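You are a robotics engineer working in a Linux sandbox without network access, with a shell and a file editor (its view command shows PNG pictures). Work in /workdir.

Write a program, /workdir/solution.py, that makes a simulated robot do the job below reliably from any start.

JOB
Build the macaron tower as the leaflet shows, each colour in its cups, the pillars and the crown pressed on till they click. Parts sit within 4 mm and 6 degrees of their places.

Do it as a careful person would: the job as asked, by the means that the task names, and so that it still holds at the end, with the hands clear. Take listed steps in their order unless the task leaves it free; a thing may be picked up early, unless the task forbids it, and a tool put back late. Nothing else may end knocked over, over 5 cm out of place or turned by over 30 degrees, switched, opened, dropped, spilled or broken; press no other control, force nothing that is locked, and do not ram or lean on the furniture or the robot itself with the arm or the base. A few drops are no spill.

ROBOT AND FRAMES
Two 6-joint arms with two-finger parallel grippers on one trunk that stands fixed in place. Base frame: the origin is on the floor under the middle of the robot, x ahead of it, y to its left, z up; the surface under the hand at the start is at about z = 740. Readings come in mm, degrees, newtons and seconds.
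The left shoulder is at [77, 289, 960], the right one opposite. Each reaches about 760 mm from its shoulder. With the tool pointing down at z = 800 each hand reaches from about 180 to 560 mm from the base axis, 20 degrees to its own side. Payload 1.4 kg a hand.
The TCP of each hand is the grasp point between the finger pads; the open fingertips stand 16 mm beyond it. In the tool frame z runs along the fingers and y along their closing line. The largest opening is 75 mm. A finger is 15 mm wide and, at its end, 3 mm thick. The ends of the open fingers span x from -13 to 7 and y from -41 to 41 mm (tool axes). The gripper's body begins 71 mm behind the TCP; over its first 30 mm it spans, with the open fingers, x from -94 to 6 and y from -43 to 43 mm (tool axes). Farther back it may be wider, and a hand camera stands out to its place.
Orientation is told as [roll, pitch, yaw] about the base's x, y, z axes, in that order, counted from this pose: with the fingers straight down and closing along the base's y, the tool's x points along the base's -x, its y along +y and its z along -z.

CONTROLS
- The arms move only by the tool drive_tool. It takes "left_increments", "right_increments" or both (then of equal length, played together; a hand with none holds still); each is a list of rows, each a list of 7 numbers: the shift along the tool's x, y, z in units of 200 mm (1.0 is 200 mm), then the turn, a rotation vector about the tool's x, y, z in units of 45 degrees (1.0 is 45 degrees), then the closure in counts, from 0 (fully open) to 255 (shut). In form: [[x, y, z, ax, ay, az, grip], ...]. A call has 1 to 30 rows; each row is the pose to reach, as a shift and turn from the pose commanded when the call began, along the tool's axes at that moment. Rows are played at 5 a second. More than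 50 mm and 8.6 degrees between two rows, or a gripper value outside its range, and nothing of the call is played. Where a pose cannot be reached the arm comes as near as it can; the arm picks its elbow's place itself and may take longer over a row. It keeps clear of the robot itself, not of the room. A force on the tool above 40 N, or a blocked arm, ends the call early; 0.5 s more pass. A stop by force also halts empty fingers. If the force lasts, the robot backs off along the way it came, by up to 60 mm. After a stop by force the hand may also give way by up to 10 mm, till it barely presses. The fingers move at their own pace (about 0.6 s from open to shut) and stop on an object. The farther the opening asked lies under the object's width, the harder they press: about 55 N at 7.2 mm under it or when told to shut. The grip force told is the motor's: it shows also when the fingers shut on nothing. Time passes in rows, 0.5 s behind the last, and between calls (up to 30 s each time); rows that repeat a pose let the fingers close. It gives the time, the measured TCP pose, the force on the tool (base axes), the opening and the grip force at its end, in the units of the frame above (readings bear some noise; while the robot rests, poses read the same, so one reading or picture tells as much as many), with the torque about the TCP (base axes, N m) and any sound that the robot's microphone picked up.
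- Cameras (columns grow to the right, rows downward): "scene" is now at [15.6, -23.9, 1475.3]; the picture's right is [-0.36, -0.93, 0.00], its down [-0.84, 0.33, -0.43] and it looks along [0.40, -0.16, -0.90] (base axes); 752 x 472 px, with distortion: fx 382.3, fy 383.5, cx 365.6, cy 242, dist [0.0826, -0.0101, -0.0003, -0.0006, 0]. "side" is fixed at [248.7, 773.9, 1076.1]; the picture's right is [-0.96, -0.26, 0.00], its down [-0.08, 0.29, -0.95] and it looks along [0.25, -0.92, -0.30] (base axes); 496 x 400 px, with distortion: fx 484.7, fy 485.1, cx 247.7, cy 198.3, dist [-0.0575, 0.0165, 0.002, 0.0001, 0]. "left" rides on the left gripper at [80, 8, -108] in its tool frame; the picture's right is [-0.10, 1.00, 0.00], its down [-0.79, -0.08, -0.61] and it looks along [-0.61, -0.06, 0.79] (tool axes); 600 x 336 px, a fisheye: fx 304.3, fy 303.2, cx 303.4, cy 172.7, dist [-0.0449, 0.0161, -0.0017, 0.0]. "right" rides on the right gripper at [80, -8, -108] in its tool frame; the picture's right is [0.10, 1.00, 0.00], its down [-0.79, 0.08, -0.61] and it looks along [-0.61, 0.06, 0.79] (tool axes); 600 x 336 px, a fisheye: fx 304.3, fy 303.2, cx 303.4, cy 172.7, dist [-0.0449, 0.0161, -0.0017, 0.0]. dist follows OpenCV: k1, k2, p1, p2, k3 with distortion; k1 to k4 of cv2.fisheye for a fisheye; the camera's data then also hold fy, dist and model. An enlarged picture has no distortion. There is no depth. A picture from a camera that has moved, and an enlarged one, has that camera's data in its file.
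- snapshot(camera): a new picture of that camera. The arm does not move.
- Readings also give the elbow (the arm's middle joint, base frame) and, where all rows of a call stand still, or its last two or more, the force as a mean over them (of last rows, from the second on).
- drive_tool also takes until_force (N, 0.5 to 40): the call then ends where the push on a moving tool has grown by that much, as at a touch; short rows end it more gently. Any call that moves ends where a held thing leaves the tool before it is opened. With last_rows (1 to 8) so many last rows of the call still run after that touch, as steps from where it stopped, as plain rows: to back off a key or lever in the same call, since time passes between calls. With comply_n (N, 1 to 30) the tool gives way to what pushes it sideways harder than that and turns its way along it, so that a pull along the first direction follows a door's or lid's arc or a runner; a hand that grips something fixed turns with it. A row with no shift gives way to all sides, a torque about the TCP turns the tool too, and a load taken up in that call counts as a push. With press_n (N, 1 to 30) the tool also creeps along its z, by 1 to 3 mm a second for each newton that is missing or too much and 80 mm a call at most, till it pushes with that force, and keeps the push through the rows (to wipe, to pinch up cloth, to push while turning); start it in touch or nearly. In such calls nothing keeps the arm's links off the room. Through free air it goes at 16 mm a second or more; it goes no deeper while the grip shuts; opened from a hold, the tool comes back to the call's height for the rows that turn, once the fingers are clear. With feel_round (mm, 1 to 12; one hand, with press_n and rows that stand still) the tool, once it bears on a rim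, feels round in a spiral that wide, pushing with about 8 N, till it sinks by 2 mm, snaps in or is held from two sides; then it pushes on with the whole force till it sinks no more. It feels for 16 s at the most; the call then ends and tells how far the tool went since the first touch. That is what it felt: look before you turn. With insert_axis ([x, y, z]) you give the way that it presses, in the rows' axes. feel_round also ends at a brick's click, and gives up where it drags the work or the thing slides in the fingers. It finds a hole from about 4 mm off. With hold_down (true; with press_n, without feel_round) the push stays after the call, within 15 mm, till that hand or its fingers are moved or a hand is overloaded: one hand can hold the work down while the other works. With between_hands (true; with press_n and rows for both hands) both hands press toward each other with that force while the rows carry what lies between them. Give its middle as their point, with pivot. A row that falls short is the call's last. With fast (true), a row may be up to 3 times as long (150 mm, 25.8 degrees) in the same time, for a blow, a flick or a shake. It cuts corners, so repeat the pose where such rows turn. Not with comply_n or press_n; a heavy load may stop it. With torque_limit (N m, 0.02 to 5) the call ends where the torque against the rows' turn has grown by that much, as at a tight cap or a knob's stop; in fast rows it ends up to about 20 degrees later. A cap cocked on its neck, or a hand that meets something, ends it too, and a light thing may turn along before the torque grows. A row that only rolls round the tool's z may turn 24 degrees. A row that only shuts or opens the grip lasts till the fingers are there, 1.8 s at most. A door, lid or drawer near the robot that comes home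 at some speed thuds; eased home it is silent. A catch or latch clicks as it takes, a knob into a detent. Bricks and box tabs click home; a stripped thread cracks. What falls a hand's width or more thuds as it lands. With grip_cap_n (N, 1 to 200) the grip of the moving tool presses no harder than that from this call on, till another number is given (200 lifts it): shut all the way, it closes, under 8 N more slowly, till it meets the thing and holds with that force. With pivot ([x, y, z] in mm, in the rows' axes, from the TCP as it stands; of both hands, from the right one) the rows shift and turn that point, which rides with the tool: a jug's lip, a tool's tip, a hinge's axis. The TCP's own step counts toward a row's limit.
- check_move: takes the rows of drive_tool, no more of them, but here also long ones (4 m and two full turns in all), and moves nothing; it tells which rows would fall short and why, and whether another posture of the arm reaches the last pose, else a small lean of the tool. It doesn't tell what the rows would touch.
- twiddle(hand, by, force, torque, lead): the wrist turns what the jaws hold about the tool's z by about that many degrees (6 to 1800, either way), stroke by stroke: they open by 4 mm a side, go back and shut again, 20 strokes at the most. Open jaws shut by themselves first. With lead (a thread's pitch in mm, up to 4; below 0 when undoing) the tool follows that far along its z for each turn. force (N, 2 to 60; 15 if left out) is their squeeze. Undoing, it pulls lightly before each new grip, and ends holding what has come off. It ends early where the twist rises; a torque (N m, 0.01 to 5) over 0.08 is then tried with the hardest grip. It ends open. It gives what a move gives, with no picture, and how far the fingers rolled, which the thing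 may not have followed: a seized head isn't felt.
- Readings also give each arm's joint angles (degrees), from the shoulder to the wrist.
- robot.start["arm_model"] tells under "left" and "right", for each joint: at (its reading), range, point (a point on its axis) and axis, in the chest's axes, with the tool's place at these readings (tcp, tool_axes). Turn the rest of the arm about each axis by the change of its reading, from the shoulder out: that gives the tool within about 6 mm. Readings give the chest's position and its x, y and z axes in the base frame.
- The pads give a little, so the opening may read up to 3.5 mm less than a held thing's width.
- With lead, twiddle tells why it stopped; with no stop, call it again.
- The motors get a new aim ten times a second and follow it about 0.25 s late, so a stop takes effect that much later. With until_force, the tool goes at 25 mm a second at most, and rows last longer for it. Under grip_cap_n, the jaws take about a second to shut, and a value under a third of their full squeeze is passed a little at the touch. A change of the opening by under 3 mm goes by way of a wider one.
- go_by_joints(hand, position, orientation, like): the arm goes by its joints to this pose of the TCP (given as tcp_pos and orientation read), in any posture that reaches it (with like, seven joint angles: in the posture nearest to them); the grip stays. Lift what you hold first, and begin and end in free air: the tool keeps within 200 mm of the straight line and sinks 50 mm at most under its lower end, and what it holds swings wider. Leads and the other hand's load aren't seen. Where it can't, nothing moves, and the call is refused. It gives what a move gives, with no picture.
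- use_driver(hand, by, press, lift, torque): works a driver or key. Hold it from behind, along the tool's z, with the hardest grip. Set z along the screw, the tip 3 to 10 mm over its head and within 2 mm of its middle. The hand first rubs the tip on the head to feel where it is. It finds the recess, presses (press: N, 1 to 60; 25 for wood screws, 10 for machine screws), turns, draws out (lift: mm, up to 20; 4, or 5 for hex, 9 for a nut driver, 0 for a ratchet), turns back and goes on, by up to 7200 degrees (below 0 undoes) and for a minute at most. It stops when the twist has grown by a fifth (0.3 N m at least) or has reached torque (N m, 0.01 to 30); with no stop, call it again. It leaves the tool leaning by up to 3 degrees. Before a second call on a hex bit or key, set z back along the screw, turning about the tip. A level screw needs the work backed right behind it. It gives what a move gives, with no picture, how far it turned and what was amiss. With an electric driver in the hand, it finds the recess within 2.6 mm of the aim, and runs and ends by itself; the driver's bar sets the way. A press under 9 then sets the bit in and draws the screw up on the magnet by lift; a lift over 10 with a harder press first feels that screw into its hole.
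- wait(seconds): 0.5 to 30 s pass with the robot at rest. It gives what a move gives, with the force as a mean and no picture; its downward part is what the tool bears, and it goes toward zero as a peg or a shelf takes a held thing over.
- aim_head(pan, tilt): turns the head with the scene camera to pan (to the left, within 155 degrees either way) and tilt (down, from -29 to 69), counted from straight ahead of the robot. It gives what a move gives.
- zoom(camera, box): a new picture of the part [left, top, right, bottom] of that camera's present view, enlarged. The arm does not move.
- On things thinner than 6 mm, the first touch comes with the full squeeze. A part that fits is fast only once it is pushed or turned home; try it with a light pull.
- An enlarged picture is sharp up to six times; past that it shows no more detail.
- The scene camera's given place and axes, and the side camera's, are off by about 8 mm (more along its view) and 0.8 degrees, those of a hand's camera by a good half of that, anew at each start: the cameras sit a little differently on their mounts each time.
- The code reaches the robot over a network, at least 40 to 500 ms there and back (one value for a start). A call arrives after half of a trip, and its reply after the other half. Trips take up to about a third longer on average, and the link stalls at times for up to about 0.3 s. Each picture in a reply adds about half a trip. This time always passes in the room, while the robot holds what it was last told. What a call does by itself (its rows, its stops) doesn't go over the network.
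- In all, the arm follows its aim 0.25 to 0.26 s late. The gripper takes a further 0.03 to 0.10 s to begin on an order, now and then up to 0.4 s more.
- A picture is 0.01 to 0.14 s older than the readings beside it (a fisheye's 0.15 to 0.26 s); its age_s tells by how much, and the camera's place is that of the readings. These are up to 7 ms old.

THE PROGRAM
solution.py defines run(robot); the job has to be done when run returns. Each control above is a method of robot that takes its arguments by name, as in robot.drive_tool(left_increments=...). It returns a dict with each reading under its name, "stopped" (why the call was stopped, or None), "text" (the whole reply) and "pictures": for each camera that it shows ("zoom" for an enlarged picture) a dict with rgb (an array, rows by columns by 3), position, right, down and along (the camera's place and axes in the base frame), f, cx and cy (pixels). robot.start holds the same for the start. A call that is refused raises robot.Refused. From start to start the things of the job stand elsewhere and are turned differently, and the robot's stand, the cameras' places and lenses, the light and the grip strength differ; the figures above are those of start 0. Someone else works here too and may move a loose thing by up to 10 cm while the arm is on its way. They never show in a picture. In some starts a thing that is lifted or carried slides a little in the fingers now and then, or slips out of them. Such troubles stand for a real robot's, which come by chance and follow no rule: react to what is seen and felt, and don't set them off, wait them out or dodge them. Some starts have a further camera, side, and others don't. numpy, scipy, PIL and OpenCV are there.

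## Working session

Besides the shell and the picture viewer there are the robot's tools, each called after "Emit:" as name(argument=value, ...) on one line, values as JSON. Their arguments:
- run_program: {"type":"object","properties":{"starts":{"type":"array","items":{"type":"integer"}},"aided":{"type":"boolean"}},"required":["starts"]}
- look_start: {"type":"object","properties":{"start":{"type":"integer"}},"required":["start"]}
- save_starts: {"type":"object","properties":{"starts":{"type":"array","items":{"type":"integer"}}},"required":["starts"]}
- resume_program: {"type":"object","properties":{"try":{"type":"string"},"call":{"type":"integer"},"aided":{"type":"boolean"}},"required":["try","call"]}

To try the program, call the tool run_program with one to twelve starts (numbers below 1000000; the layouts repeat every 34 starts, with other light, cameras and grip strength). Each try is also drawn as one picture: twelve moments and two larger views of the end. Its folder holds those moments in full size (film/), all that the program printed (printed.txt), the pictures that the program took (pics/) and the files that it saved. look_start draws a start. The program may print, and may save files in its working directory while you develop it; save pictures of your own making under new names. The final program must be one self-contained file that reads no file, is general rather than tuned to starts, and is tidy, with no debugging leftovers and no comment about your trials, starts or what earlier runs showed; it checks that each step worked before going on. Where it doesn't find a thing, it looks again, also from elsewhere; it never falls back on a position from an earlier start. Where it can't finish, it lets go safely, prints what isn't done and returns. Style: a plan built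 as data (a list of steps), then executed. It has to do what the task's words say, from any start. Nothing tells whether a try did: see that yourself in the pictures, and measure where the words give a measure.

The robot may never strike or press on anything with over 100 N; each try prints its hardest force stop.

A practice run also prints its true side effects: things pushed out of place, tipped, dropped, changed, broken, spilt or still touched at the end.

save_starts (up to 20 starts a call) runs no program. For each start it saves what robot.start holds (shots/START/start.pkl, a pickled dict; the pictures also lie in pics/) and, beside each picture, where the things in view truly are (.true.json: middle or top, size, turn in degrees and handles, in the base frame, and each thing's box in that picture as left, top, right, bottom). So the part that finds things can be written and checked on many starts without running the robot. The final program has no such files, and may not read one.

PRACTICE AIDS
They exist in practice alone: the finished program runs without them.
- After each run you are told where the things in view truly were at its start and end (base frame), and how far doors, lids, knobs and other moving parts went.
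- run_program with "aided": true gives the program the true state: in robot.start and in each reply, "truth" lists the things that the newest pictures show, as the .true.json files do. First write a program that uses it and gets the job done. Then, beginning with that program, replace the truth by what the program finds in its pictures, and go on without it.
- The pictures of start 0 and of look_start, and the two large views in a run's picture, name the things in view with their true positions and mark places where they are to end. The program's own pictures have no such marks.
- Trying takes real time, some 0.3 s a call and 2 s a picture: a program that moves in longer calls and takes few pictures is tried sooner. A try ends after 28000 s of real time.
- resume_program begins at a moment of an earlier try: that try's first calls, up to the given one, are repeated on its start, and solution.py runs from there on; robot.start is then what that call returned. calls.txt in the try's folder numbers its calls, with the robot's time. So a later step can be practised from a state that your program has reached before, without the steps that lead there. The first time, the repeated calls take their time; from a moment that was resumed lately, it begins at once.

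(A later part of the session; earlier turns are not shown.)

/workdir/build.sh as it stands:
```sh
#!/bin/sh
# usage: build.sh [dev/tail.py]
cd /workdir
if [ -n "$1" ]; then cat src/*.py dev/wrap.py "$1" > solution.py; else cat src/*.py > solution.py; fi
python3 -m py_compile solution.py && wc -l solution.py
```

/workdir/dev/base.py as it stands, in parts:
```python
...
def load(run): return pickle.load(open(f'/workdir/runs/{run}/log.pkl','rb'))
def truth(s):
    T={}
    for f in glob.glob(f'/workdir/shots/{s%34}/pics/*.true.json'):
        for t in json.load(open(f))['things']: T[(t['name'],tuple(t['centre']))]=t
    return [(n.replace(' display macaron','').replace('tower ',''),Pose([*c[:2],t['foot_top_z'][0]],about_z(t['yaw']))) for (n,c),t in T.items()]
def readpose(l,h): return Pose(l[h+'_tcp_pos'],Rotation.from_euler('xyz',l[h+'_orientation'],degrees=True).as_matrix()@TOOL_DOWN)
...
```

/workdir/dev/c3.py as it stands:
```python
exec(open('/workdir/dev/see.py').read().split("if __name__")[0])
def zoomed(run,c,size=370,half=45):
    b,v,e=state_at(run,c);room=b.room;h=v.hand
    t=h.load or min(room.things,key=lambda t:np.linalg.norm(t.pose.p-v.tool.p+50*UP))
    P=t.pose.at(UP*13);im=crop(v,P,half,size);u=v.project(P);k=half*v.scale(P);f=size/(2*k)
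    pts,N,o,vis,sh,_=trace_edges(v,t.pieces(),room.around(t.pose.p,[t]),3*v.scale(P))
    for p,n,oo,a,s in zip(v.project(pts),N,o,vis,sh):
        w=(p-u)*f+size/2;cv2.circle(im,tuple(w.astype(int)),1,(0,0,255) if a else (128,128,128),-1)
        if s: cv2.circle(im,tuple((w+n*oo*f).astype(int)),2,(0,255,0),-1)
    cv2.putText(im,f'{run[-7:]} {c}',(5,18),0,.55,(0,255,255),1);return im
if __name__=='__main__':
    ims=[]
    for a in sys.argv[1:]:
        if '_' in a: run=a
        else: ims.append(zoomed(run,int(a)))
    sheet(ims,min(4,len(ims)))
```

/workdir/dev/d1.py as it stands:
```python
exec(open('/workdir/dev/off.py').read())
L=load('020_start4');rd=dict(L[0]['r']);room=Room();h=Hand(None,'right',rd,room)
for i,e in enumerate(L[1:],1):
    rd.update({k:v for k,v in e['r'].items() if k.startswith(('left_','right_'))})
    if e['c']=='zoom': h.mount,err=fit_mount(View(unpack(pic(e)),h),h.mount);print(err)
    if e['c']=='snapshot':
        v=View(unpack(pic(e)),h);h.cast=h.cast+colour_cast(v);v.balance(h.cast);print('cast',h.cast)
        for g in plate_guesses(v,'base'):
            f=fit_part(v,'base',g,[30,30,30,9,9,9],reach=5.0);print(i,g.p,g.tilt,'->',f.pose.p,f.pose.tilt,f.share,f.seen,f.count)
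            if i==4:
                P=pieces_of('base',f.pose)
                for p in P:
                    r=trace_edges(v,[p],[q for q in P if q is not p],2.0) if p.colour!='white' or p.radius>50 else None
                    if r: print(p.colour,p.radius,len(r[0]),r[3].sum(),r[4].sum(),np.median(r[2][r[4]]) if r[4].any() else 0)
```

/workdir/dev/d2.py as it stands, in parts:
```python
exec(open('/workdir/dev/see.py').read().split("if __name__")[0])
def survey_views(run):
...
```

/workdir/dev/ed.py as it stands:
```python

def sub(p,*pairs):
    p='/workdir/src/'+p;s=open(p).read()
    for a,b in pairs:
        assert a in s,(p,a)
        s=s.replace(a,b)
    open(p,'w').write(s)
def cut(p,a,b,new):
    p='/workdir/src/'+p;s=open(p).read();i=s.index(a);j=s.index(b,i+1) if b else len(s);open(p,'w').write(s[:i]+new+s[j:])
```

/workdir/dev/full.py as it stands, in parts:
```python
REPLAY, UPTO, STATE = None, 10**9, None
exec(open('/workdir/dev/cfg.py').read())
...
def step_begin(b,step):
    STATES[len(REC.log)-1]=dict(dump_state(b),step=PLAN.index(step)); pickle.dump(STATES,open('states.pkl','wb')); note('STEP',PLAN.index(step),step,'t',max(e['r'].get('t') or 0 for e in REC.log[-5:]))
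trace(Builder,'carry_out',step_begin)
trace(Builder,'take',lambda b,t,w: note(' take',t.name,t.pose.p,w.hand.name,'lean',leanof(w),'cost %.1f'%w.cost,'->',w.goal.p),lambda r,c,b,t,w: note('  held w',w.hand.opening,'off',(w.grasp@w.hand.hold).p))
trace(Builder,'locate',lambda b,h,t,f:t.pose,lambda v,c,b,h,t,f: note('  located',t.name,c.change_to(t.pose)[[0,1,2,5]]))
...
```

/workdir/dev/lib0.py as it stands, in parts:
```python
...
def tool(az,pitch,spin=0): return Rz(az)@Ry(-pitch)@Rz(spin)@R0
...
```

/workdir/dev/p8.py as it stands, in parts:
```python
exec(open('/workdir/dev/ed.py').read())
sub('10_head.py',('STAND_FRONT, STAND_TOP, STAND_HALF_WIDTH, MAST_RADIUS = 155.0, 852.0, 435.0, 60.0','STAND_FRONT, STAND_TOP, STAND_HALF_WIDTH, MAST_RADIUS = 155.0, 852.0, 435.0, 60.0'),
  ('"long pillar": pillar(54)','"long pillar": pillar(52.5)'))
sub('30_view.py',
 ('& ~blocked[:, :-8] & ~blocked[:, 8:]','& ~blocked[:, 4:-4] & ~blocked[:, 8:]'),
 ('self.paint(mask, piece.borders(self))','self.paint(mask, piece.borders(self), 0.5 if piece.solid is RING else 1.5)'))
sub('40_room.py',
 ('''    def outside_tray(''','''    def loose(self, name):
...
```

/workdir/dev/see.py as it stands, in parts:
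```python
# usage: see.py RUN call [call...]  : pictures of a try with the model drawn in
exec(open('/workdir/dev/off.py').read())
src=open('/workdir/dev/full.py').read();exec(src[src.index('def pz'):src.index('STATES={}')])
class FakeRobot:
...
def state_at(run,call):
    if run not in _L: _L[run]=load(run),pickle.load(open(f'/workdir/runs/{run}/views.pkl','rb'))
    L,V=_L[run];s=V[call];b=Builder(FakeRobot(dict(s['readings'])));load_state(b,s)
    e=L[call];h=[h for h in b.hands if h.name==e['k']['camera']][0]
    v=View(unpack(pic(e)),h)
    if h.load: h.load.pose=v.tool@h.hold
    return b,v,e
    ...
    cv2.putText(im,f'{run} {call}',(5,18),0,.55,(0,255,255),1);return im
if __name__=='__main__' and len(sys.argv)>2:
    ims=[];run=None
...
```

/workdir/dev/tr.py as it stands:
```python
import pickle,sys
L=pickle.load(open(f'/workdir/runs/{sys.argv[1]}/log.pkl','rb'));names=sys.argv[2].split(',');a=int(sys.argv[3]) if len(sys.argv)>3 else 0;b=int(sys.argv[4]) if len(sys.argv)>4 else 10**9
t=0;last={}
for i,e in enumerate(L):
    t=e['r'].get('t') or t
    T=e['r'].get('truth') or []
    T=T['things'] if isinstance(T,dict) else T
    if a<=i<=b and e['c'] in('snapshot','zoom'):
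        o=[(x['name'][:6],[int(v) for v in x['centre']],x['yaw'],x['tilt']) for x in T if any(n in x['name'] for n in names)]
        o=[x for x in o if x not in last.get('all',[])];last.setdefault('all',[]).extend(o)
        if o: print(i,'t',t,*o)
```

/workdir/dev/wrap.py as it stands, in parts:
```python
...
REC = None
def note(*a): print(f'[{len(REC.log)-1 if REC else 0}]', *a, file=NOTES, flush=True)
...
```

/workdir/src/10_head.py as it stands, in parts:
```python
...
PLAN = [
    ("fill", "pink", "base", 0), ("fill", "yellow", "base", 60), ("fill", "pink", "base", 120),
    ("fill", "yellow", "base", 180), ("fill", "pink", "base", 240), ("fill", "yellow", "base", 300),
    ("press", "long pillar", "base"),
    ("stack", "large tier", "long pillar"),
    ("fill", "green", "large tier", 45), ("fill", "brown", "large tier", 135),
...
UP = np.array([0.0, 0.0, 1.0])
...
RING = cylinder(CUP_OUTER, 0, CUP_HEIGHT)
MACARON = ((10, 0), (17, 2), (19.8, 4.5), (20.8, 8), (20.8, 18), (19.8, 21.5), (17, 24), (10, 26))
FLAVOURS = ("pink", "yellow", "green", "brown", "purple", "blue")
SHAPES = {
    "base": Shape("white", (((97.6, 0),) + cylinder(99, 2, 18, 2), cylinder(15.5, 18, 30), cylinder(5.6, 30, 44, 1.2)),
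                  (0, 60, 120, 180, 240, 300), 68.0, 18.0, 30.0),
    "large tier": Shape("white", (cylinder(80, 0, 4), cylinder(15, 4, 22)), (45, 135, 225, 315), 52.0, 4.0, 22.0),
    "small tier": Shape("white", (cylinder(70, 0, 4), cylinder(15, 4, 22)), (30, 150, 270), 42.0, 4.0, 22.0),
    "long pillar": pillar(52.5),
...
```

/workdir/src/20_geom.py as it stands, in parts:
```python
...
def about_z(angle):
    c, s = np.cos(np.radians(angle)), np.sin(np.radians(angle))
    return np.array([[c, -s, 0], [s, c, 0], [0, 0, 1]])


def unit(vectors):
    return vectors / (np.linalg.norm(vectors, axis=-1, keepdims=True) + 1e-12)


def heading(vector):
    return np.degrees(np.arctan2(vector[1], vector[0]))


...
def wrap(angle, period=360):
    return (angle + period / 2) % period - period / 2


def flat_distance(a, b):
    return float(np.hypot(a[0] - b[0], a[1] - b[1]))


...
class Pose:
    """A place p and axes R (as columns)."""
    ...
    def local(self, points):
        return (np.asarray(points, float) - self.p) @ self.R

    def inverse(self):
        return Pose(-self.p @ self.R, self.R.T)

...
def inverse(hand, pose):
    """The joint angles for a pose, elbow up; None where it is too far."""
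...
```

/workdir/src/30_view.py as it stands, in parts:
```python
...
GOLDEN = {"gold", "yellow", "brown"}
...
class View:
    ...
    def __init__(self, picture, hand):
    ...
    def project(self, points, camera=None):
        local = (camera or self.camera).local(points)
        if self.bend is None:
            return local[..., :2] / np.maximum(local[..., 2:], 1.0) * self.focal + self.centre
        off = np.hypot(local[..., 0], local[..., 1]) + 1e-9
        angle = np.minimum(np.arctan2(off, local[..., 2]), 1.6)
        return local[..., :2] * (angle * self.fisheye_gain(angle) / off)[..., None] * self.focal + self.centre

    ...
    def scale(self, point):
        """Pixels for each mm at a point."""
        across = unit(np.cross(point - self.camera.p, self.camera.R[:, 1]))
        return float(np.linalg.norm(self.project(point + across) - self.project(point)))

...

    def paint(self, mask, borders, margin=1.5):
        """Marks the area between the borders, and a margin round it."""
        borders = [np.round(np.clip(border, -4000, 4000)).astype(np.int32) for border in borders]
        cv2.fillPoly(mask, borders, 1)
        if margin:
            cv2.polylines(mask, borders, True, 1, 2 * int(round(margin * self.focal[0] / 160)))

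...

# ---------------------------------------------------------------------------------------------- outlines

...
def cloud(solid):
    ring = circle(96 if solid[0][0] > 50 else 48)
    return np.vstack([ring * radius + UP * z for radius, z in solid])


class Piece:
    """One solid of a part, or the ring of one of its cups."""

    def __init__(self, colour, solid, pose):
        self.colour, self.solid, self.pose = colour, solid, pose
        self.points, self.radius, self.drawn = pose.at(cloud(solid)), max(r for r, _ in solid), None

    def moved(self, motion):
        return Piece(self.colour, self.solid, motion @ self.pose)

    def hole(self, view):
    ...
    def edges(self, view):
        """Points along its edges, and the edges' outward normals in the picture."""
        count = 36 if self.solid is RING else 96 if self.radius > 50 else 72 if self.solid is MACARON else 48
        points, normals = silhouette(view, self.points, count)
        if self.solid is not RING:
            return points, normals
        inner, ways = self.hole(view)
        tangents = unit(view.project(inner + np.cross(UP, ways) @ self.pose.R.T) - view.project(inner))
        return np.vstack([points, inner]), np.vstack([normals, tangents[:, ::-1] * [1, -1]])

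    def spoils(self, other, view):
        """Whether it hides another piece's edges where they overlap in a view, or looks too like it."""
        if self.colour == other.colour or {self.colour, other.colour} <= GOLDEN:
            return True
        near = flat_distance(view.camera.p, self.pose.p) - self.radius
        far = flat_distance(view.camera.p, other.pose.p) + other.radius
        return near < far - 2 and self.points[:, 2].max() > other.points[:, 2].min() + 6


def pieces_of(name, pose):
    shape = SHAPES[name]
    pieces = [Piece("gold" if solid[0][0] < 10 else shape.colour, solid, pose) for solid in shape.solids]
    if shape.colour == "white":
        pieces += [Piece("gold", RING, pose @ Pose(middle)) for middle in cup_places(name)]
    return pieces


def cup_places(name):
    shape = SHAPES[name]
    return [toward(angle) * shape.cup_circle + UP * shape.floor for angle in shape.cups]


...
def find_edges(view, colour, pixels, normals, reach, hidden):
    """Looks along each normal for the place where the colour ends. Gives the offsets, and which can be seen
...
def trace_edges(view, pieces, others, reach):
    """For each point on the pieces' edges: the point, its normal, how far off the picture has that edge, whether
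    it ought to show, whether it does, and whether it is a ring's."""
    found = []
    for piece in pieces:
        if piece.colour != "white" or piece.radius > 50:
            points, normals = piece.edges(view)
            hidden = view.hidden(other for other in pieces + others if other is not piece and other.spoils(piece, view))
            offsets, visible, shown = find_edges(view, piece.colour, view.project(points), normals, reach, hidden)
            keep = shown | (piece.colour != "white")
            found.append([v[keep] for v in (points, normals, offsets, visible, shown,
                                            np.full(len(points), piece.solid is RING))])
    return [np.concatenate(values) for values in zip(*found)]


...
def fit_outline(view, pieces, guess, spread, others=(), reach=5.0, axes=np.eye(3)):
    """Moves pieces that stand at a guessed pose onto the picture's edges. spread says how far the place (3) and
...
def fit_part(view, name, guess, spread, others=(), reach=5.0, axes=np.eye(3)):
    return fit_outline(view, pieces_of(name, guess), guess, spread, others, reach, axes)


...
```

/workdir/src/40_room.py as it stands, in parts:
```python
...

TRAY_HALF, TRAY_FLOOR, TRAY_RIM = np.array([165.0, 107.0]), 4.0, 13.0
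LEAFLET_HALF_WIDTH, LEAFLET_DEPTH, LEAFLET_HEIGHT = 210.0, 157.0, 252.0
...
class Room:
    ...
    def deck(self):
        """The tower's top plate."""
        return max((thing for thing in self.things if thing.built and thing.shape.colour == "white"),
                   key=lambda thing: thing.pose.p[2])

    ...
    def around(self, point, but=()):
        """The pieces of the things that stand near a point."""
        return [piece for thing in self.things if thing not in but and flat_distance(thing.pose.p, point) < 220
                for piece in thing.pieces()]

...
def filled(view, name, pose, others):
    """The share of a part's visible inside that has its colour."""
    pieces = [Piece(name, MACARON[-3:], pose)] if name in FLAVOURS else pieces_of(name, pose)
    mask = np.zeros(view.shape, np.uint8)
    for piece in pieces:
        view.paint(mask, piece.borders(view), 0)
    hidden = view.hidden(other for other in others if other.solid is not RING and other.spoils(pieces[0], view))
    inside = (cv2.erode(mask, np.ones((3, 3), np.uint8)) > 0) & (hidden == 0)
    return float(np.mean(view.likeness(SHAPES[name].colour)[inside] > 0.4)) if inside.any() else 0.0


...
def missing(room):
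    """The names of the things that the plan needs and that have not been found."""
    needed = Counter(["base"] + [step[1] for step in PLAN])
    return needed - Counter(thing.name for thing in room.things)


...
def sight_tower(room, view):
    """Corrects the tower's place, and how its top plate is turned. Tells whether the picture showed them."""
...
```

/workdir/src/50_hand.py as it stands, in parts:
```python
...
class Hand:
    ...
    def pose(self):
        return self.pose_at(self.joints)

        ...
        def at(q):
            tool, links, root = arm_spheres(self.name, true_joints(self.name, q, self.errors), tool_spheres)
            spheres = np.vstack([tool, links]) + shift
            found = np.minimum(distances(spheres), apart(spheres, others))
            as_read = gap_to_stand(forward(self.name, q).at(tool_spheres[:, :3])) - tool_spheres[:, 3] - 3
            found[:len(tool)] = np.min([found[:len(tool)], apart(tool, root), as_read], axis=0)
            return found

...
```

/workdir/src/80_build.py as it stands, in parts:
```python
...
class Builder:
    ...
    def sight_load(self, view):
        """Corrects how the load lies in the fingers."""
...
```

```bash
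cd /workdir; sed -n '/STEP 11/,/SEARCH/p' runs/020_start8/notes.txt | cut -c1-150; python dev/tr.py 020_start8 brown,green 300 365; for s in 1 2 31 8; do echo $s; python dev/tr.py 020_start$s pink,yellow 50 2000 | grep -o "('[a-z ]*', \[[0-9, -]*77[0-9]\], [0-9.-]*, [0-9]*)" | tr '\n' ' '; echo; python dev/tr.py 020_start$s base | head -1; done
```

```text
[344] STEP 11 ('fill', 'brown', 'large tier', 315) t 675.6
[344]  take brown [423.2  18.7 743.4] right lean 0 cost 1.3 -> [ 377.8 -348.8  829.5]
[346]   located brown [ 2.2  1.5  2.5 -0. ]
[349]   settled 2 [-0.4  0.2 -2.9]
[350]   touch [-0.5  0.6  1.   0.1 -0.1  0.2] F [-0.3 -0.8  0.1]
[351]   jaw 0 [ 2.1 -0.1  1. ]
[352]   held w 39.9 off [-1.6  0.4 -2. ]
[354]   load [-3.1 -0.1 -5.1  0.  -0.2 -0.1]
[354]   tower large tier [ 0.2 -2.7 -0.1 -0.6] z0 2.9 twist -1.2 
[355]   settled 0 [-0.7 -0.3  0.1]
[356]   touch [ 0.2 -0.9  1.6 -0.1 -0.1 -0.1] F [-0.6  0.9  2.4]
[357]   jaw 55.0 [1.4 0.3 0.3]
[359]   tower large tier [ 0.  0.  0. -0.] z0 2.9 twist -1.2 NOT SEEN
[361]   tower large tier [-0.2  0.7 -0.1 -5.1] z0 2.8 twist -6.2 
[363]   tower large tier [-0.7  0.9 -1.9  0. ] z0 0.9 twist -6.2 
[363]   !! TROUBLE in attempt : the brown is not to be seen in its place
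[363]  SEARCH brown
304 t 602.5 ('green ', [564, -23, 757], -153.0, 0) ('brown ', [490, -78, 757], -156.0, 0) ('green ', [457, -349, 878], 82.0, 1) ('brown ', [437, 15, 757], -126.0, 0)
313 t 616.8 ('green ', [460, -346, 840], 82.0, 0)
322 t 637.1 ('brown ', [452, -271, 874], 119.0, 2)
327 t 644.9 ('brown ', [455, -273, 840], 119.0, 0)
337 t 664.8 ('green ', [382, -278, 880], 154.0, 2)
342 t 672.5 ('green ', [382, -278, 840], 153.0, 0) ('brown ', [455, -273, 840], 118.0, 0) ('green ', [460, -346, 840], 81.0, 0)
354 t 695.0 ('brown ', [387, -348, 882], -77.0, 1)
359 t 702.9 ('green ', [386, -274, 840], 148.0, 0) ('brown ', [459, -277, 840], 113.0, 0) ('green ', [457, -350, 840], 75.0, 0) ('brown ', [383, -348, 840], -84.0, 0)
1
('pink d', [459, -274, 771], 106.0, 2) ('yellow', [517, -240, 772], -123.0, 4) ('pink d', [517, -173, 772], 53.0, 5) ('yellow', [459, -139, 771], 111.0, 3) ('pink d', [402, -172, 771], 81.0, 1) ('yellow', [400, -239, 771], 47.0, 2) ('pink d', [517, -173, 772], 53.0, 4) ('pink d', [459, -274, 771], 106.0, 1) ('yellow', [459, -139, 771], 111.0, 2) ('yellow', [459, -138, 771], 111.0, 2) ('yellow', [517, -240, 772], -124.0, 3) ('yellow', [460, -138, 771], 111.0, 2) ('yellow', [400, -240, 771], 47.0, 2) ('pink d', [460, -274, 771], 106.0, 1) ('pink d', [517, -173, 772], 53.0, 3) ('yellow', [400, -240, 771], 47.0, 1) 
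3 t 6.9 ('tower ', [460, -205, 762], -90.0, 0)
2
('pink d', [422, -257, 771], -165.0, 2) ('yellow', [481, -222, 771], 173.0, 2) ('pink d', [482, -156, 771], 166.0, 2) ('yellow', [423, -122, 772], 116.0, 4) ('pink d', [363, -154, 772], 84.0, 3) ('yellow', [363, -222, 771], -35.0, 1) ('yellow', [423, -122, 772], 116.0, 3) ('pink d', [422, -256, 771], -165.0, 2) ('pink d', [363, -154, 771], 84.0, 3) ('pink d', [482, -155, 771], 166.0, 2) ('pink d', [422, -256, 771], -165.0, 1) ('yellow', [423, -121, 771], 115.0, 2) ('pink d', [363, -154, 771], 84.0, 2) ('yellow', [364, -222, 771], -35.0, 0) ('pink d', [482, -155, 771], 166.0, 1) ('yellow', [481, -222, 771], 173.0, 1) 
3 t 5.5 ('tower ', [423, -188, 762], 90.0, 0)
31
('pink d', [322, -306, 771], 48.0, 0) ('yellow', [355, -247, 772], 173.0, 3) ('pink d', [322, -191, 772], -176.0, 5) ('yellow', [256, -187, 771], 118.0, 3) ('pink d', [218, -246, 772], -121.0, 6) ('yellow', [252, -306, 772], 104.0, 4) ('yellow', [256, -187, 771], 118.0, 2) ('pink d', [323, -191, 772], -176.0, 5) ('yellow', [356, -247, 772], 173.0, 3) ('yellow', [356, -247, 771], 173.0, 3) ('yellow', [356, -247, 771], 172.0, 3) ('pink d', [323, -191, 772], -176.0, 4) ('yellow', [252, -306, 772], 103.0, 3) 
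3 t 5.8 ('tower ', [289, -247, 762], 179.0, 0)
8
('pink d', [426, -380, 771], -123.0, 0) ('yellow', [482, -341, 771], -123.0, 3) ('pink d', [476, -275, 772], 87.0, 4) ('yellow', [414, -245, 772], -132.0, 5) ('pink d', [358, -283, 772], -128.0, 4) ('yellow', [365, -351, 771], 30.0, 0) ('pink d', [358, -283, 772], -129.0, 4) ('yellow', [414, -245, 772], -132.0, 4) ('yellow', [482, -341, 771], -123.0, 2) ('pink d', [476, -274, 772], 87.0, 4) ('pink d', [358, -283, 772], -129.0, 3) ('pink d', [476, -274, 772], 87.0, 3) 
3 t 4.0 ('tower ', [421, -312, 762], -86.0, 0)
```

```bash
cd /workdir; cat > dev/d3.py <<'E'
exec(open('/workdir/dev/see.py').read().split("if __name__")[0])
import re
np.set_printoptions(precision=1,suppress=True,linewidth=200,floatmode='fixed',sign=' ')
def vec(l,k=0): return np.array([float(x) for x in re.findall(r'\[([-\d\. e]+)\]',l[l.index(']')+1:])[k].split()])
for run in sys.argv[1:]:
    lines=open(f'/workdir/runs/{run}/notes.txt').read().split('\n');print(run)
    for i,l in enumerate(lines):
        if 'VERDICT' in l and l.split()[2] in FLAVOURS:
            c=int(l[1:l.index(']')]);back=lines[:i][::-1]
            g=lambda key:next(x for x in back if x.split()[1]==key)
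            cl=int(g('load')[1:].split(']')[0]);b,v,e=state_at(run,cl);R=about_z(heading(v.tool.R[:,0]))
            lean=np.degrees(np.arcsin(-v.tool.R[2,0]*-1))
            tw=[x for x in back if x.split()[1]=='tower']
            print(c,l.split()[2][:4].ljust(4),'lean %3.0f'%lean,'load',vec(g('load'))[[0,2]],'touch',vec(g('touch'))[:3]@R,'Fz',vec(g('touch'),1)[2],'jaw',vec(g('jaw'))@R,'twr',vec(tw[0])[:3]@R,'verdict',vec(l)[:2]@R[:2,:2])
E
python dev/d3.py 020_start{1,2,8,31}
```

```text
020_start1
60 pink lean   0 load [ 0.3 -0.1] touch [ 0.3  0.4 -0.6] Fz 1.1 jaw [-0.2 -0.3  0.3] twr [ 0.4 -0.6  0.4] verdict [ 0.3  0.8]
74 yell lean   0 load [-1.1  0.1] touch [ 0.1 -1.2 -0.1] Fz 0.8 jaw [-0.2  0.5  0.2] twr [-0.5 -0.2  0.4] verdict [ 1.9 -1.1]
88 pink lean -10 load [-0.7 -1.6] touch [ 0.6 -0.1 -0.2] Fz 2.2 jaw [-0.1 -0.0  0.5] twr [-0.7 -1.4 -0.2] verdict [ 1.8  0.8]
101 yell lean   0 load [ 0.1 -1.9] touch [ 0.6  0.9  1.2] Fz 2.7 jaw [-1.5  0.2 -0.1] twr [-0.2 -0.5  0.3] verdict [ 1.5  1.0]
142 pink lean   0 load [-1.1  0.2] touch [-0.4  0.9  0.9] Fz 0.5 jaw [-0.7 -0.6 -0.7] twr [ 0.4 -0.3  0.0] verdict [-0.2  0.8]
173 yell lean   0 load [-0.4 -0.0] touch [ 0.3 -0.7  0.2] Fz 0.8 jaw [-0.1  0.3  0.5] twr [ 0.3 -1.2  0.3] verdict [ 1.1  0.9]
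243 gree lean  -0 load [-0.4 -0.1] touch [ 0.3  0.6 -1.1] Fz 1.0 jaw [ 0.8  0.1 -0.7] twr [ 0.2 -0.3  0.1] verdict [-0.3  0.5]
273 brow lean  -0 load [-1.1  0.1] touch [ 0.4 -0.1 -0.4] Fz 1.1 jaw [-0.4 -0.2  0.1] twr [-1.0 -0.1  0.4] verdict [ 0.1  0.1]
287 gree lean  -0 load [-0.7 -0.6] touch [ 0.8 -0.7  0.3] Fz 1.5 jaw [ 0.0 -0.1  0.3] twr [-0.5 -0.9  0.2] verdict [-0.1  0.2]
348 brow lean  -0 load [-0.5 -0.1] touch [ 0.7  0.5 -1.4] Fz 1.5 jaw [-1.1  0.1  0.4] twr [-0.1 -1.1 -1.1] verdict [ 0.2 -0.1]
431 purp lean   1 load [-0.1 -0.4] touch [-0.4 -0.5  0.6] Fz 0.7 jaw [-0.0 -0.4  0.3] twr [ 0.6 -0.4  0.1] verdict [ 0.8  0.6]
468 purp lean -10 load [-0.7 -0.0] touch [ 0.2 -0.1  0.2] Fz 0.0 jaw [ 0.2  0.6  0.0] twr [ 0.1 -0.1 -0.5] verdict [ 0.0 -0.6]
020_start2
67 pink lean  -0 load [-0.1 -1.0] touch [ 0.1 -1.2  0.2] Fz 0.8 jaw [ 0.4 -0.1 -0.5] twr [ 0.4 -0.6  0.4] verdict [ 1.1  0.4]
80 yell lean   0 load [-0.4 -0.0] touch [ 0.3  0.1  0.4] Fz 0.4 jaw [ 0.3 -0.3 -0.3] twr [ 0.3 -0.3  0.1] verdict [ 1.6 -0.1]
96 pink lean -30 load [-0.5 -0.4] touch [-0.3  1.1  0.0] Fz 0.8 jaw [ 0.5 -1.1 -2.8] twr [-0.1 -0.2  1.0] verdict [-1.3  1.3]
110 yell lean -30 load [ 0.1 -0.7] touch [-0.6  0.8  0.8] Fz 1.6 jaw [-0.1  0.1  0.4] twr [-0.6 -1.4  0.1] verdict [ 2.1  1.4]
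137 pink lean -30 load [-1.0 -0.4] touch [-0.3  0.7  1.3] Fz 0.8 jaw [ 0.3 -1.0  1.4] twr [ 0.1 -1.4  0.8] verdict [ 0.5  1.2]
151 yell lean -30 load [-1.1 -0.5] touch [-0.4  0.5  1.1] Fz 1.3 jaw [ 0.2 -0.6  0.4] twr [-0.0 -0.2  1.2] verdict [-1.2  0.8]
201 gree lean   0 load [ 0.5  1.1] touch [-0.3  0.4  0.5] Fz 1.4 jaw [ 0.8 -0.2  0.2] twr [-0.3 -0.6  0.2] verdict [ 0.2  0.0]
214 brow lean   0 load [-0.3 -0.5] touch [ 0.9  0.4 -0.3] Fz 1.1 jaw [ 0.0  0.0  0.7] twr [-0.2 -0.9  0.2] verdict [ 0.0  0.4]
228 gree lean -30 load [-1.0 -0.7] touch [-0.9 -0.4  0.7] Fz 1.6 jaw [-0.2  0.1  0.5] twr [ 0.3 -1.8  1.2] verdict [-0.7 -0.4]
260 brow lean  -0 load [-0.0 -0.0] touch [ 0.4 -0.0  0.4] Fz 1.0 jaw [-0.2 -0.3  0.6] twr [-2.8 -0.6 -0.7] verdict [ 1.0 -0.9]
349 purp lean   0 load [ 1.4 -0.2] touch [-0.3  0.1  0.1] Fz 1.0 jaw [ 0.2 -0.6 -0.2] twr [ 1.0  0.6  0.0] verdict [-1.4 -0.0]
380 purp lean -11 load [-0.8 -0.0] touch [-0.2 -0.6 -0.5] Fz 0.4 jaw [-0.1  0.5  0.2] twr [-0.5 -1.4 -0.6] verdict [-1.0  0.0]
423 purp lean   0 load [-0.3 -0.4] touch [-0.6  0.0  0.2] Fz -0.1 jaw [-0.4 -0.1 -0.2] twr [ 0.0 -0.1 -0.2] verdict [ 0.3  0.1]
020_start8
64 pink lean  -0 load [-0.8 -0.8] touch [-1.6 -0.3  0.8] Fz 0.8 jaw [-0.8 -0.2  0.5] twr [-0.0 -0.4  0.5] verdict [ 0.1  0.1]
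81 yell lean  -1 load [ 0.0 -0.0] touch [-0.4 -0.9  1.0] Fz 1.6 jaw [ 0.3 -1.0  1.1] twr [ 0.8 -0.4  1.2] verdict [ 1.9  0.0]
110 pink lean   0 load [-1.8 -2.3] touch [ 0.7  0.0  0.1] Fz 1.0 jaw [-0.0 -0.5  0.4] twr [-0.5 -0.3  1.0] verdict [ 1.5  0.8]
124 yell lean   1 load [-0.5 -1.4] touch [ 0.9  0.6  0.1] Fz 1.1 jaw [ 0.6 -0.0  0.4] twr [ 0.3 -0.6  0.9] verdict [ 1.8  1.0]
137 pink lean   0 load [ 0.2 -1.7] touch [ 0.3 -0.5  0.5] Fz 0.4 jaw [-0.0 -0.2  0.4] twr [ 0.1 -0.8  0.7] verdict [ 1.5 -0.1]
178 yell lean   0 load [-1.0 -1.3] touch [-1.6  0.0  1.3] Fz 1.4 jaw [-0.1 -0.9  0.1] twr [ 0.4 -1.1  1.1] verdict [-0.2  0.6]
313 gree lean   1 load [-0.3 -1.2] touch [ 0.0  0.4  0.9] Fz 1.5 jaw [ 0.2 -0.9  1.0] twr [ 1.3 -0.5  0.6] verdict [ 0.2 -0.1]
327 brow lean   0 load [ 0.8  0.6] touch [-0.0 -0.1 -0.1] Fz 0.4 jaw [ 0.9 -0.5  0.6] twr [ 0.6 -0.4  0.2] verdict [ 0.2 -0.2]
344 gree lean -30 load [-2.6 -1.5] touch [-0.3 -0.3  1.2] Fz 2.5 jaw [ 0.0  0.5  0.4] twr [-1.6 -1.7  1.4] verdict [-0.8 -0.3]
020_start31
66 pink lean  10 load [-5.6 -2.8] touch [-0.8  0.5  1.0] Fz 1.0 jaw [-0.1 -0.2  0.2] twr [-0.4  0.5  0.5] verdict [-0.1 -0.4]
95 yell lean   0 load [-0.2  0.2] touch [-0.1  0.4 -0.1] Fz 1.3 jaw [ 0.4 -0.3  0.2] twr [-0.1  0.6  0.6] verdict [ 1.7  0.2]
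109 pink lean   0 load [ 0.4 -0.8] touch [ 0.3  0.3  0.2] Fz 1.1 jaw [ 0.9  0.1  0.6] twr [ 0.2 -1.0  0.6] verdict [ 2.0  0.7]
126 yell lean  -1 load [-1.5 -0.8] touch [-0.6 -0.4  1.4] Fz 1.3 jaw [-1.3 -0.5 -2.3] twr [ 1.4 -0.5  1.0] verdict [-1.8 -0.3]
150 pink lean   0 load [-2.2 -3.2] touch [ 0.9  0.2 -0.2] Fz 3.2 jaw [ 0.0  0.0  0.2] twr [ 0.1  0.1 -0.2] verdict [ 1.8  1.3]
180 yell lean   0 load [-0.4 -1.1] touch [ 0.7 -0.0  0.1] Fz 0.8 jaw [ 1.0  0.2  0.4] twr [ 0.8  0.2  0.2] verdict [ 1.8  0.3]
242 gree lean   0 load [-2.1 -1.1] touch [ 1.0  0.3  0.0] Fz 0.6 jaw [ 0.2  1.2  0.0] twr [ 0.4 -0.6  0.0] verdict [ 0.3  0.8]
256 brow lean  10 load [-1.6 -1.8] touch [ 0.5  0.9  0.8] Fz 1.2 jaw [ 0.4 -0.1  0.4] twr [ 0.4  0.0  0.1] verdict [ 0.9  0.1]
280 gree lean -30 load [ 0.4  0.1] touch [-0.5  1.2 -0.5] Fz 1.8 jaw [-0.5 -0.8  0.7] twr [ 0.2  0.8  0.2] verdict [-2.5  0.5]
315 brow lean   0 load [-0.9 -0.9] touch [-0.6 -0.7  0.5] Fz 1.5 jaw [ 0.0  0.0  0.1] twr [ 1.8 -0.1  0.5] verdict [-0.5  0.2]
376 purp lean  -2 load [-1.0 -0.5] touch [-1.0 -0.1  0.4] Fz 0.8 jaw [ 0.2 -0.2 -0.1] twr [ 0.6 -0.1  0.4] verdict [-0.5  0.6]
391 purp lean   0 load [-2.6 -1.6] touch [ 0.1 -0.3  0.0] Fz 1.0 jaw [ 0.1  0.3  0.2] twr [ 0.2 -0.6  0.2] verdict [ 1.2  0.1]
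418 purp lean  -0 load [-0.9 -0.4] touch [-0.5 -0.3  0.5] Fz 0.5 jaw [ 0.1 -0.8  0.2] twr [ 0.6  0.2  0.2] verdict [ 0.6 -0.0]
```

```bash
cd /workdir; cat > dev/d4.py <<'E'
exec(open('/workdir/dev/see.py').read().split("if __name__")[0])
np.set_printoptions(precision=1,suppress=True,linewidth=200,floatmode='fixed',sign=' ')
def things(e):
    T=e['r'].get('truth') or [];return T['things'] if isinstance(T,dict) else T
def lineups(run):
    lines=open(f'/workdir/runs/{run}/notes.txt').read().split('\n')
    for i,l in enumerate(lines):
        if 'VERDICT' in l and l.split()[2] in FLAVOURS:
            back=lines[:i][::-1];g=lambda key:next(x for x in back if x.split()[1]==key)
            yield int(g('load')[1:].split(']')[0]),int(l[1:l.index(']')]),PLAN[int(g('STEP').split()[2])]
def rel(b,e,thing,yaw0):
    T=things(e);deck=b.room.deck;D=[x for x in T if deck.name.split()[0] in x['name']]
    if not D: return None
    D=D[0];d=np.r_[D['centre'][:2],D['foot_top_z'][0]];m=(thing.pose.at(UP*13)-deck.pose.p)
    dy=wrap(D['yaw']-deck.pose.yaw,30)
    M=min((np.array(x['centre'])-d for x in T if thing.name in x['name']),key=lambda p:np.linalg.norm(p-m))
    return about_z(-dy)@M-m
if __name__=='__main__':
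  A=[]
  for run in sys.argv[1:]:
    for cl,cv,step in lineups(run):
        b,v,e=state_at(run,cl);h=v.hand;b.sight_load(v);sight_tower(b.room,v);R=about_z(heading(v.tool.R[:,0]))
        r=rel(b,e,h.load,0)
        if r is not None and np.abs(r).max()<9: A.append(r@R);print(run,cl,step[1],step[2],r@R,'lean %.0f'%np.degrees(np.arcsin(v.tool.R[2,0])))
  print(np.mean(A,0),np.std(A,0))
E
python dev/d4.py 020_start{1,2,8,31}
```

```text
020_start1 55 pink base [ 1.0  0.7  1.7] lean 0
020_start1 69 yellow base [ 2.0 -0.6  2.7] lean 0
020_start1 83 pink base [ 3.2 -0.3  3.3] lean -10
020_start1 96 yellow base [ 1.9 -0.3  1.6] lean 0
020_start1 137 pink base [ 0.7 -0.2 -0.5] lean 0
020_start1 168 yellow base [ 2.0 -0.1  1.6] lean 0
020_start1 234 green large tier [ 2.5 -0.3  3.8] lean -0
020_start1 268 brown large tier [ 0.9 -0.8  4.0] lean -0
020_start1 282 green large tier [ 0.8 -0.6  2.1] lean -0
020_start1 339 brown large tier [ 1.9 -0.6  3.1] lean -0
020_start1 426 purple small tier [ 1.4 -0.1  4.7] lean 1
020_start1 463 purple small tier [ 2.1 -0.6  4.4] lean -10
020_start2 62 pink base [ 2.2 -0.3  1.6] lean -0
020_start2 75 yellow base [ 1.7  0.3  2.6] lean 0
020_start2 90 pink base [ 2.0  0.8  1.7] lean -30
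020_start2 105 yellow base [ 1.9 -0.2  1.4] lean -30
020_start2 132 pink base [ 1.8  0.5  0.3] lean -30
020_start2 146 yellow base [ 2.3  1.2  0.4] lean -30
020_start2 196 green large tier [ 1.7 -0.4  2.4] lean 0
020_start2 209 brown large tier [ 2.1  0.0  2.9] lean 0
020_start2 223 green large tier [ 1.3  0.7  1.3] lean -30
020_start2 251 brown large tier [ 1.5 -0.3  3.6] lean -0
020_start2 344 purple small tier [ 2.3  0.6  3.7] lean 0
020_start2 375 purple small tier [ 2.5 -0.8  3.7] lean -11
020_start2 418 purple small tier [ 1.8 -0.3  2.6] lean 0
020_start8 55 pink base [ 1.3  0.2  1.2] lean -0
020_start8 73 yellow base [ 2.5  0.2  3.5] lean -1
020_start8 105 pink base [ 1.9  0.1  2.1] lean 0
020_start8 119 yellow base [ 2.8  0.5  2.2] lean 1
020_start8 132 pink base [ 1.8  0.7  1.8] lean 0
020_start8 167 yellow base [ 1.3  0.6  0.8] lean 0
020_start8 304 green large tier [ 2.0  0.8  3.0] lean 1
020_start8 322 brown large tier [ 1.7 -0.1  2.0] lean 0
020_start8 337 green large tier [ 1.8  0.1  1.2] lean -30
020_start31 59 pink base [ 1.1  0.3  0.8] lean 10
020_start31 90 yellow base [ 2.2  0.2  2.0] lean 0
020_start31 104 pink base [ 1.4 -0.1  1.7] lean 0
020_start31 121 yellow base [ 1.9 -0.6  0.4] lean -1
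020_start31 145 pink base [ 2.0  1.1  1.9] lean 0
020_start31 175 yellow base [ 1.0  1.3  1.2] lean 0
020_start31 235 green large tier [ 2.1 -0.6  2.8] lean 0
020_start31 251 brown large tier [ 1.9  0.1  3.8] lean 10
020_start31 266 green large tier [ 2.7  1.1  1.5] lean -30
020_start31 310 brown large tier [ 3.0  0.2  2.6] lean 0
020_start31 371 purple small tier [ 3.0  1.3  4.9] lean -2
020_start31 386 purple small tier [ 2.6  0.3  4.8] lean 0
020_start31 413 purple small tier [ 2.5  0.7  2.6] lean -0
[ 1.9  0.1  2.3] [ 0.6  0.6  1.3]
```

```bash
cd /workdir; python dev/c3.py 020_start8 354 322 119 132 020_start31 75 59 251 386
```

```text
(no output)
```

View /workdir/dev/t.png

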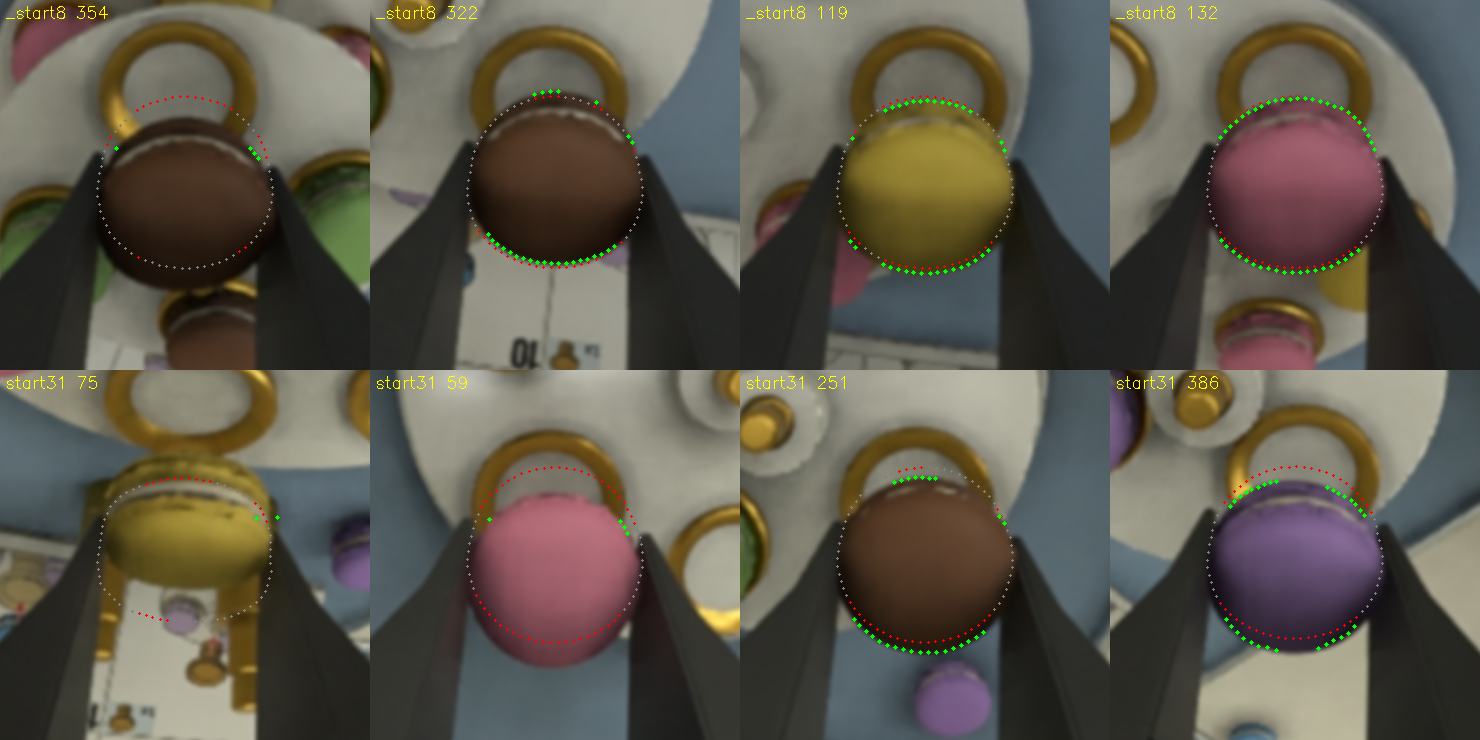

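```bash
cd /workdir; rm -rf bak/src_2; cp -r src bak/src_2; cat > dev/x.py <<'E'
exec(open('/workdir/dev/ed.py').read())
cut('30_view.py','    def paint(self','# ---------------------------------------------------------------------------------------------- outlines','''    def paint(self, mask, borders, margin=1.5, value=1):
        """Marks the area between the borders, and a margin round it."""
        borders = [np.round(np.clip(border, -4000, 4000)).astype(np.int32) for border in borders]
        cv2.fillPoly(mask, borders, value)
        if margin:
            cv2.polylines(mask, borders, True, value, 2 * int(round(margin * self.focal[0] / 160)))

    def far_to_near(self, pieces):
        """The pieces in an order in which each may cover those before it."""
        plates = sorted((piece for piece in pieces if piece.is_plate), key=lambda plate: -plate.radius)

        def key(piece):
            foot = next((plate for plate in plates if flat_distance(plate.pose.p, piece.pose.p) < plate.radius), piece)
            return -flat_distance(self.camera.p, foot.pose.p), piece.level, -flat_distance(self.camera.p, piece.pose.p)

        return sorted(pieces, key=key)

    def hidden(self, scene=(), piece=None):
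        """Where a piece of a scene cannot be made out: behind the hand or other pieces, or before its like."""
        mask, in_front = np.zeros(self.shape, np.uint8), piece is None
        for other in scene:
            if other is piece:
                in_front = True
            elif in_front or other.colour == piece.colour or {other.colour, piece.colour} <= GOLDEN:
                self.paint(mask, other.borders(self), 0.5 if other.solid is RING else 1.5)
            else:
                self.paint(mask, other.borders(self), 0, 0)
        return mask | self.hand_mask


''')
sub('30_view.py',('''    def __init__(self, colour, solid, pose):
        self.colour, self.solid, self.pose = colour, solid, pose
        self.points, self.radius, self.drawn = pose.at(cloud(solid)), max(r for r, _ in solid), None

    def moved(self, motion):
        return Piece(self.colour, self.solid, motion @ self.pose)
''','''    def __init__(self, colour, solid, pose, level):
        self.colour, self.solid, self.pose, self.level = colour, solid, pose, level
        self.points, self.radius, self.drawn = pose.at(cloud(solid)), max(r for r, _ in solid), None
        self.is_plate = self.radius > 50

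    def moved(self, motion):
        return Piece(self.colour, self.solid, motion @ self.pose, self.level)
'''),("96 if self.radius > 50 else","96 if self.is_plate else"))
cut('30_view.py','    def spoils(','def cup_places','''
def pieces_of(name, pose):
    shape, level = SHAPES[name], pose.p[2]
    pieces = [Piece("gold" if solid[0][0] < 10 else shape.colour, solid, pose, level + solid[0][1])
              for solid in shape.solids]
    if shape.colour == "white":
        pieces += [Piece("gold", RING, pose @ Pose(middle), level + 0.5) for middle in cup_places(name)]
    return pieces


''')
sub('30_view.py',('''    found = []
    for piece in pieces:
        if piece.colour != "white" or piece.radius > 50:
            points, normals = piece.edges(view)
            hidden = view.hidden(other for other in pieces + others if other is not piece and other.spoils(piece, view))
            offsets, visible, shown = find_edges(view, piece.colour, view.project(points), normals, reach, hidden)
''','''    found, scene = [], view.far_to_near(pieces + others)
    for piece in pieces:
        if piece.colour != "white" or piece.is_plate:
            points, normals = piece.edges(view)
            offsets, visible, shown = find_edges(view, piece.colour, view.project(points), normals, reach,
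                                                 view.hidden(scene, piece))
'''))
sub('40_room.py',('np.array([165.0, 107.0])','np.array([180.0, 107.0])'),
('''    pieces = [Piece(name, MACARON[-3:], pose)] if name in FLAVOURS else pieces_of(name, pose)
''','''    pieces = [Piece(name, MACARON[-3:], pose, pose.p[2])] if name in FLAVOURS else pieces_of(name, pose)
'''),('''    hidden = view.hidden(other for other in others if other.solid is not RING and other.spoils(pieces[0], view))
''','''    hidden = view.hidden(view.far_to_near(pieces[:1] + others), pieces[0])
'''))
E
python dev/x.py; python dev/d1.py | grep -v "^gold\|^white"
cat > dev/d5.py <<'E'
# residuals of placed tier macarons and of the deck, after a fit of the deck alone
exec(open('/workdir/dev/d4.py').read().split("if __name__")[0])
rows=[];D=[]
for run in sys.argv[1:]:
  for cl,cv,step in lineups(run):
    b,v,e=state_at(run,cv);room=b.room;deck=room.deck
    if deck.name=='base': continue
    parts=[deck]+[t for t in room.things if t.built and t.shape.colour=='gold']
    f=fit_outline(v,[p for t in parts for p in t.pieces()],deck.pose,[4,4,5,.3,.3,4],room.around(deck.pose.p,parts),3)
    if f.count<90: continue
    m=f.pose@deck.pose.inverse()
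    for t in room.things:
        if t.built or flat_distance(t.pose.p,deck.pose.p)<80: t.pose=m@t.pose
    for t in room.things:
        if t.name in FLAVOURS and t.name!='brown' and abs(t.pose.p[2]-deck.pose.p[2]-4)<5:
            t.pose=Pose(min((deck.pose.at(c) for c in cup_places(deck.name)),key=lambda p:flat_distance(p,t.pose.p)))
            g=fit_part(v,t.name,t.pose,[5,5,8,.1,.1,1],room.around(t.pose.p,[t]),3)
            if g.count<55: continue
            ray=unit(v.camera.p-t.pose.at(UP*13));d=g.pose.p-t.pose.p;side=unit(np.cross(UP,ray));D.append([d@ray,d@side,d@np.cross(ray,side),np.linalg.norm(v.camera.p-t.pose.p),f.count,deck.name=='small tier'])
            pts,N,o,vis,sh,_=trace_edges(v,t.pieces(),room.around(t.pose.p,[t]),2*v.scale(t.pose.p))
            for p,oo in zip(t.pose.local(pts[sh]),o[sh]/v.scale(t.pose.at(UP*13))): rows.append((p[2],oo))
D=np.array(D);print(D);print(D.mean(0),D.std(0));rows=np.array(rows)
for a in range(0,27,2):
    s=rows[(rows[:,0]>=a-1)&(rows[:,0]<a+1),1]
    if len(s): print(a,len(s),'%.2f %.2f'%(np.median(s),s.std()))
E
python dev/d5.py 020_start{1,2,8,31}
```

```text
0.5078927002180105
cast [ 0.01 -0.02]
4 [ 443.13 -220.13  712.78] 4.282883365436736 -> [ 441.47 -220.4   716.04] 5.649841963712709 0.983177570093458 1.0 526
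4 [ 443.17 -220.13  712.73] 4.2723721924351645 -> [ 441.49 -220.39  715.99] 5.621718451979088 0.983177570093458 1.0 526
cast [ 0.01 -0.02]
6 [ 433.68 -204.89  709.61] 3.7855416849423866 -> [ 432.51 -204.43  712.01] 5.749122566030764 0.9887429643527205 1.0 527
6 [ 433.37 -205.02  710.06] 3.8598827155403024 -> [ 432.53 -204.4   711.97] 5.73415716480311 0.9868667917448405 1.0 526
cast [ 0.01 -0.02]
8 [ 458.77 -234.35  725.1 ] 3.4916465472811806 -> [ 458.18 -234.36  727.77] 5.553879635806085 0.979498861047836 0.8590998043052838 430
8 [ 458.59 -234.29  725.3 ] 3.5177895007628415 -> [ 458.24 -234.37  727.69] 5.524401289994443 0.979498861047836 0.8590998043052838 430Traceback (most recent call last):
  File "/workdir/dev/d5.py", line 2, in <module>
    exec(open('/workdir/dev/d4.py').read().split("if __name__")[0])
    ~~~~^^^^^^^^^^^^^^^^^^^^^^^^^^^^^^^^^^^^^^^^^^^^^^^^^^^^^^^^^^^
  File "<string>", line 1
    exec(open('/workdir/dev/see.py').read().split("
                                                  ^
SyntaxError: unterminated string literal (detected at line 1)
```

```bash
cd /workdir; cat >> dev/base.py <<'E'
def include(name):
    exec(open(f'/workdir/dev/{name}.py').read().split("\nif __name__")[0],globals())
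E
for f in c3 d2 d3 d4; do sed -i "1s/.*/exec(open('\/workdir\/dev\/base.py').read());include('see')/" dev/$f.py; done; sed -i "2s/.*/exec(open('\/workdir\/dev\/base.py').read());include('d4')/" dev/d5.py; python dev/d5.py 020_start{1,2,8,31} | tail -50
```

```text
[[ -2.8   0.4  -0.1 196.8 174.0   0.0]
 [ -1.0   0.0   0.1 204.6 118.0   0.0]
 [ -0.2   0.2  -0.8 203.4 122.0   1.0]
 [ -2.4   0.0   0.4 197.0 241.0   0.0]
 [ -2.9  -0.1   0.2 198.0 130.0   0.0]
 [ -4.2  -0.1   0.9 193.6 150.0   1.0]
 [ -1.6  -0.2   0.0 193.1 198.0   0.0]
 [ -2.7  -0.4  -0.3 205.6 143.0   0.0]
 [ -0.8  -0.4   0.2 209.8 132.0   0.0]
 [ -0.1   0.7  -0.2 192.3 193.0   0.0]
 [ -1.9   0.8   0.1 190.4 155.0   1.0]
 [ -2.1   0.2   0.7 193.2 111.0   1.0]
 [ -0.6   0.1  -1.2 191.1 111.0   1.0]]
[ -1.8   0.1   0.0 197.6 152.2   0.4] [  1.2   0.3   0.5   6.0  37.8   0.5]
4 150 -0.35 0.76
6 12 -0.17 0.46
8 161 -0.26 0.68
10 13 -0.21 0.58
12 11 0.32 1.00
14 12 0.13 0.84
16 14 0.28 0.75
18 157 -0.14 0.57
20 7 0.10 0.57
22 328 -0.18 0.43
```

```bash
cd /workdir; python - <<'E'
import pickle
L=pickle.load(open('runs/020_start4/log.pkl','rb'))
for i in (3,4):
    p=list(L[i]['r']['pictures'].values())[0];print({k:v for k,v in p.items() if k!='rgb'})
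s=open('dev/full.py').read()
s=s.replace("REPLAY, UPTO, STATE = None, 10**9, None","REPLAY, UPTO, STATE, LAST = None, 10**9, None, 99")
s=s.replace("""note('STEP',PLAN.index(step),step,'t',max(e['r'].get('t') or 0 for e in REC.log[-5:]))
""","""note('STEP',PLAN.index(step),step,'t',max(e['r'].get('t') or 0 for e in REC.log[-5:]))
    if PLAN.index(step)>=LAST: raise StopIteration('missing %s'%dict(missing(b.room)))
""")
open('dev/full.py','w').write(s)
E
echo "LAST=0" > dev/cfg.py; ./build.sh dev/full.py
```

```text
{'position': array([ 169.3, -237.8, 1118.6]), 'right': array([-9.520e-02,  9.955e-01,  2.000e-04]), 'down': array([0.7809, 0.0745, 0.6201]), 'along': array([ 0.6173,  0.0592, -0.7845]), 'f': 588.0, 'cx': 309.0, 'cy': 253.7, 'age_s': 0.242}
{'position': array([ 169.3, -237.8, 1118.6]), 'right': array([-9.520e-02,  9.955e-01,  2.000e-04]), 'down': array([0.7809, 0.0745, 0.6201]), 'along': array([ 0.6173,  0.0592, -0.7845]), 'f': 304.3, 'cx': 303.4, 'cy': 172.7, 'fy': 303.2, 'dist': array([-0.0449,  0.0161, -0.0017,  0.    ]), 'model': 'fisheye', 'age_s': 0.236}
1870 solution.py
```

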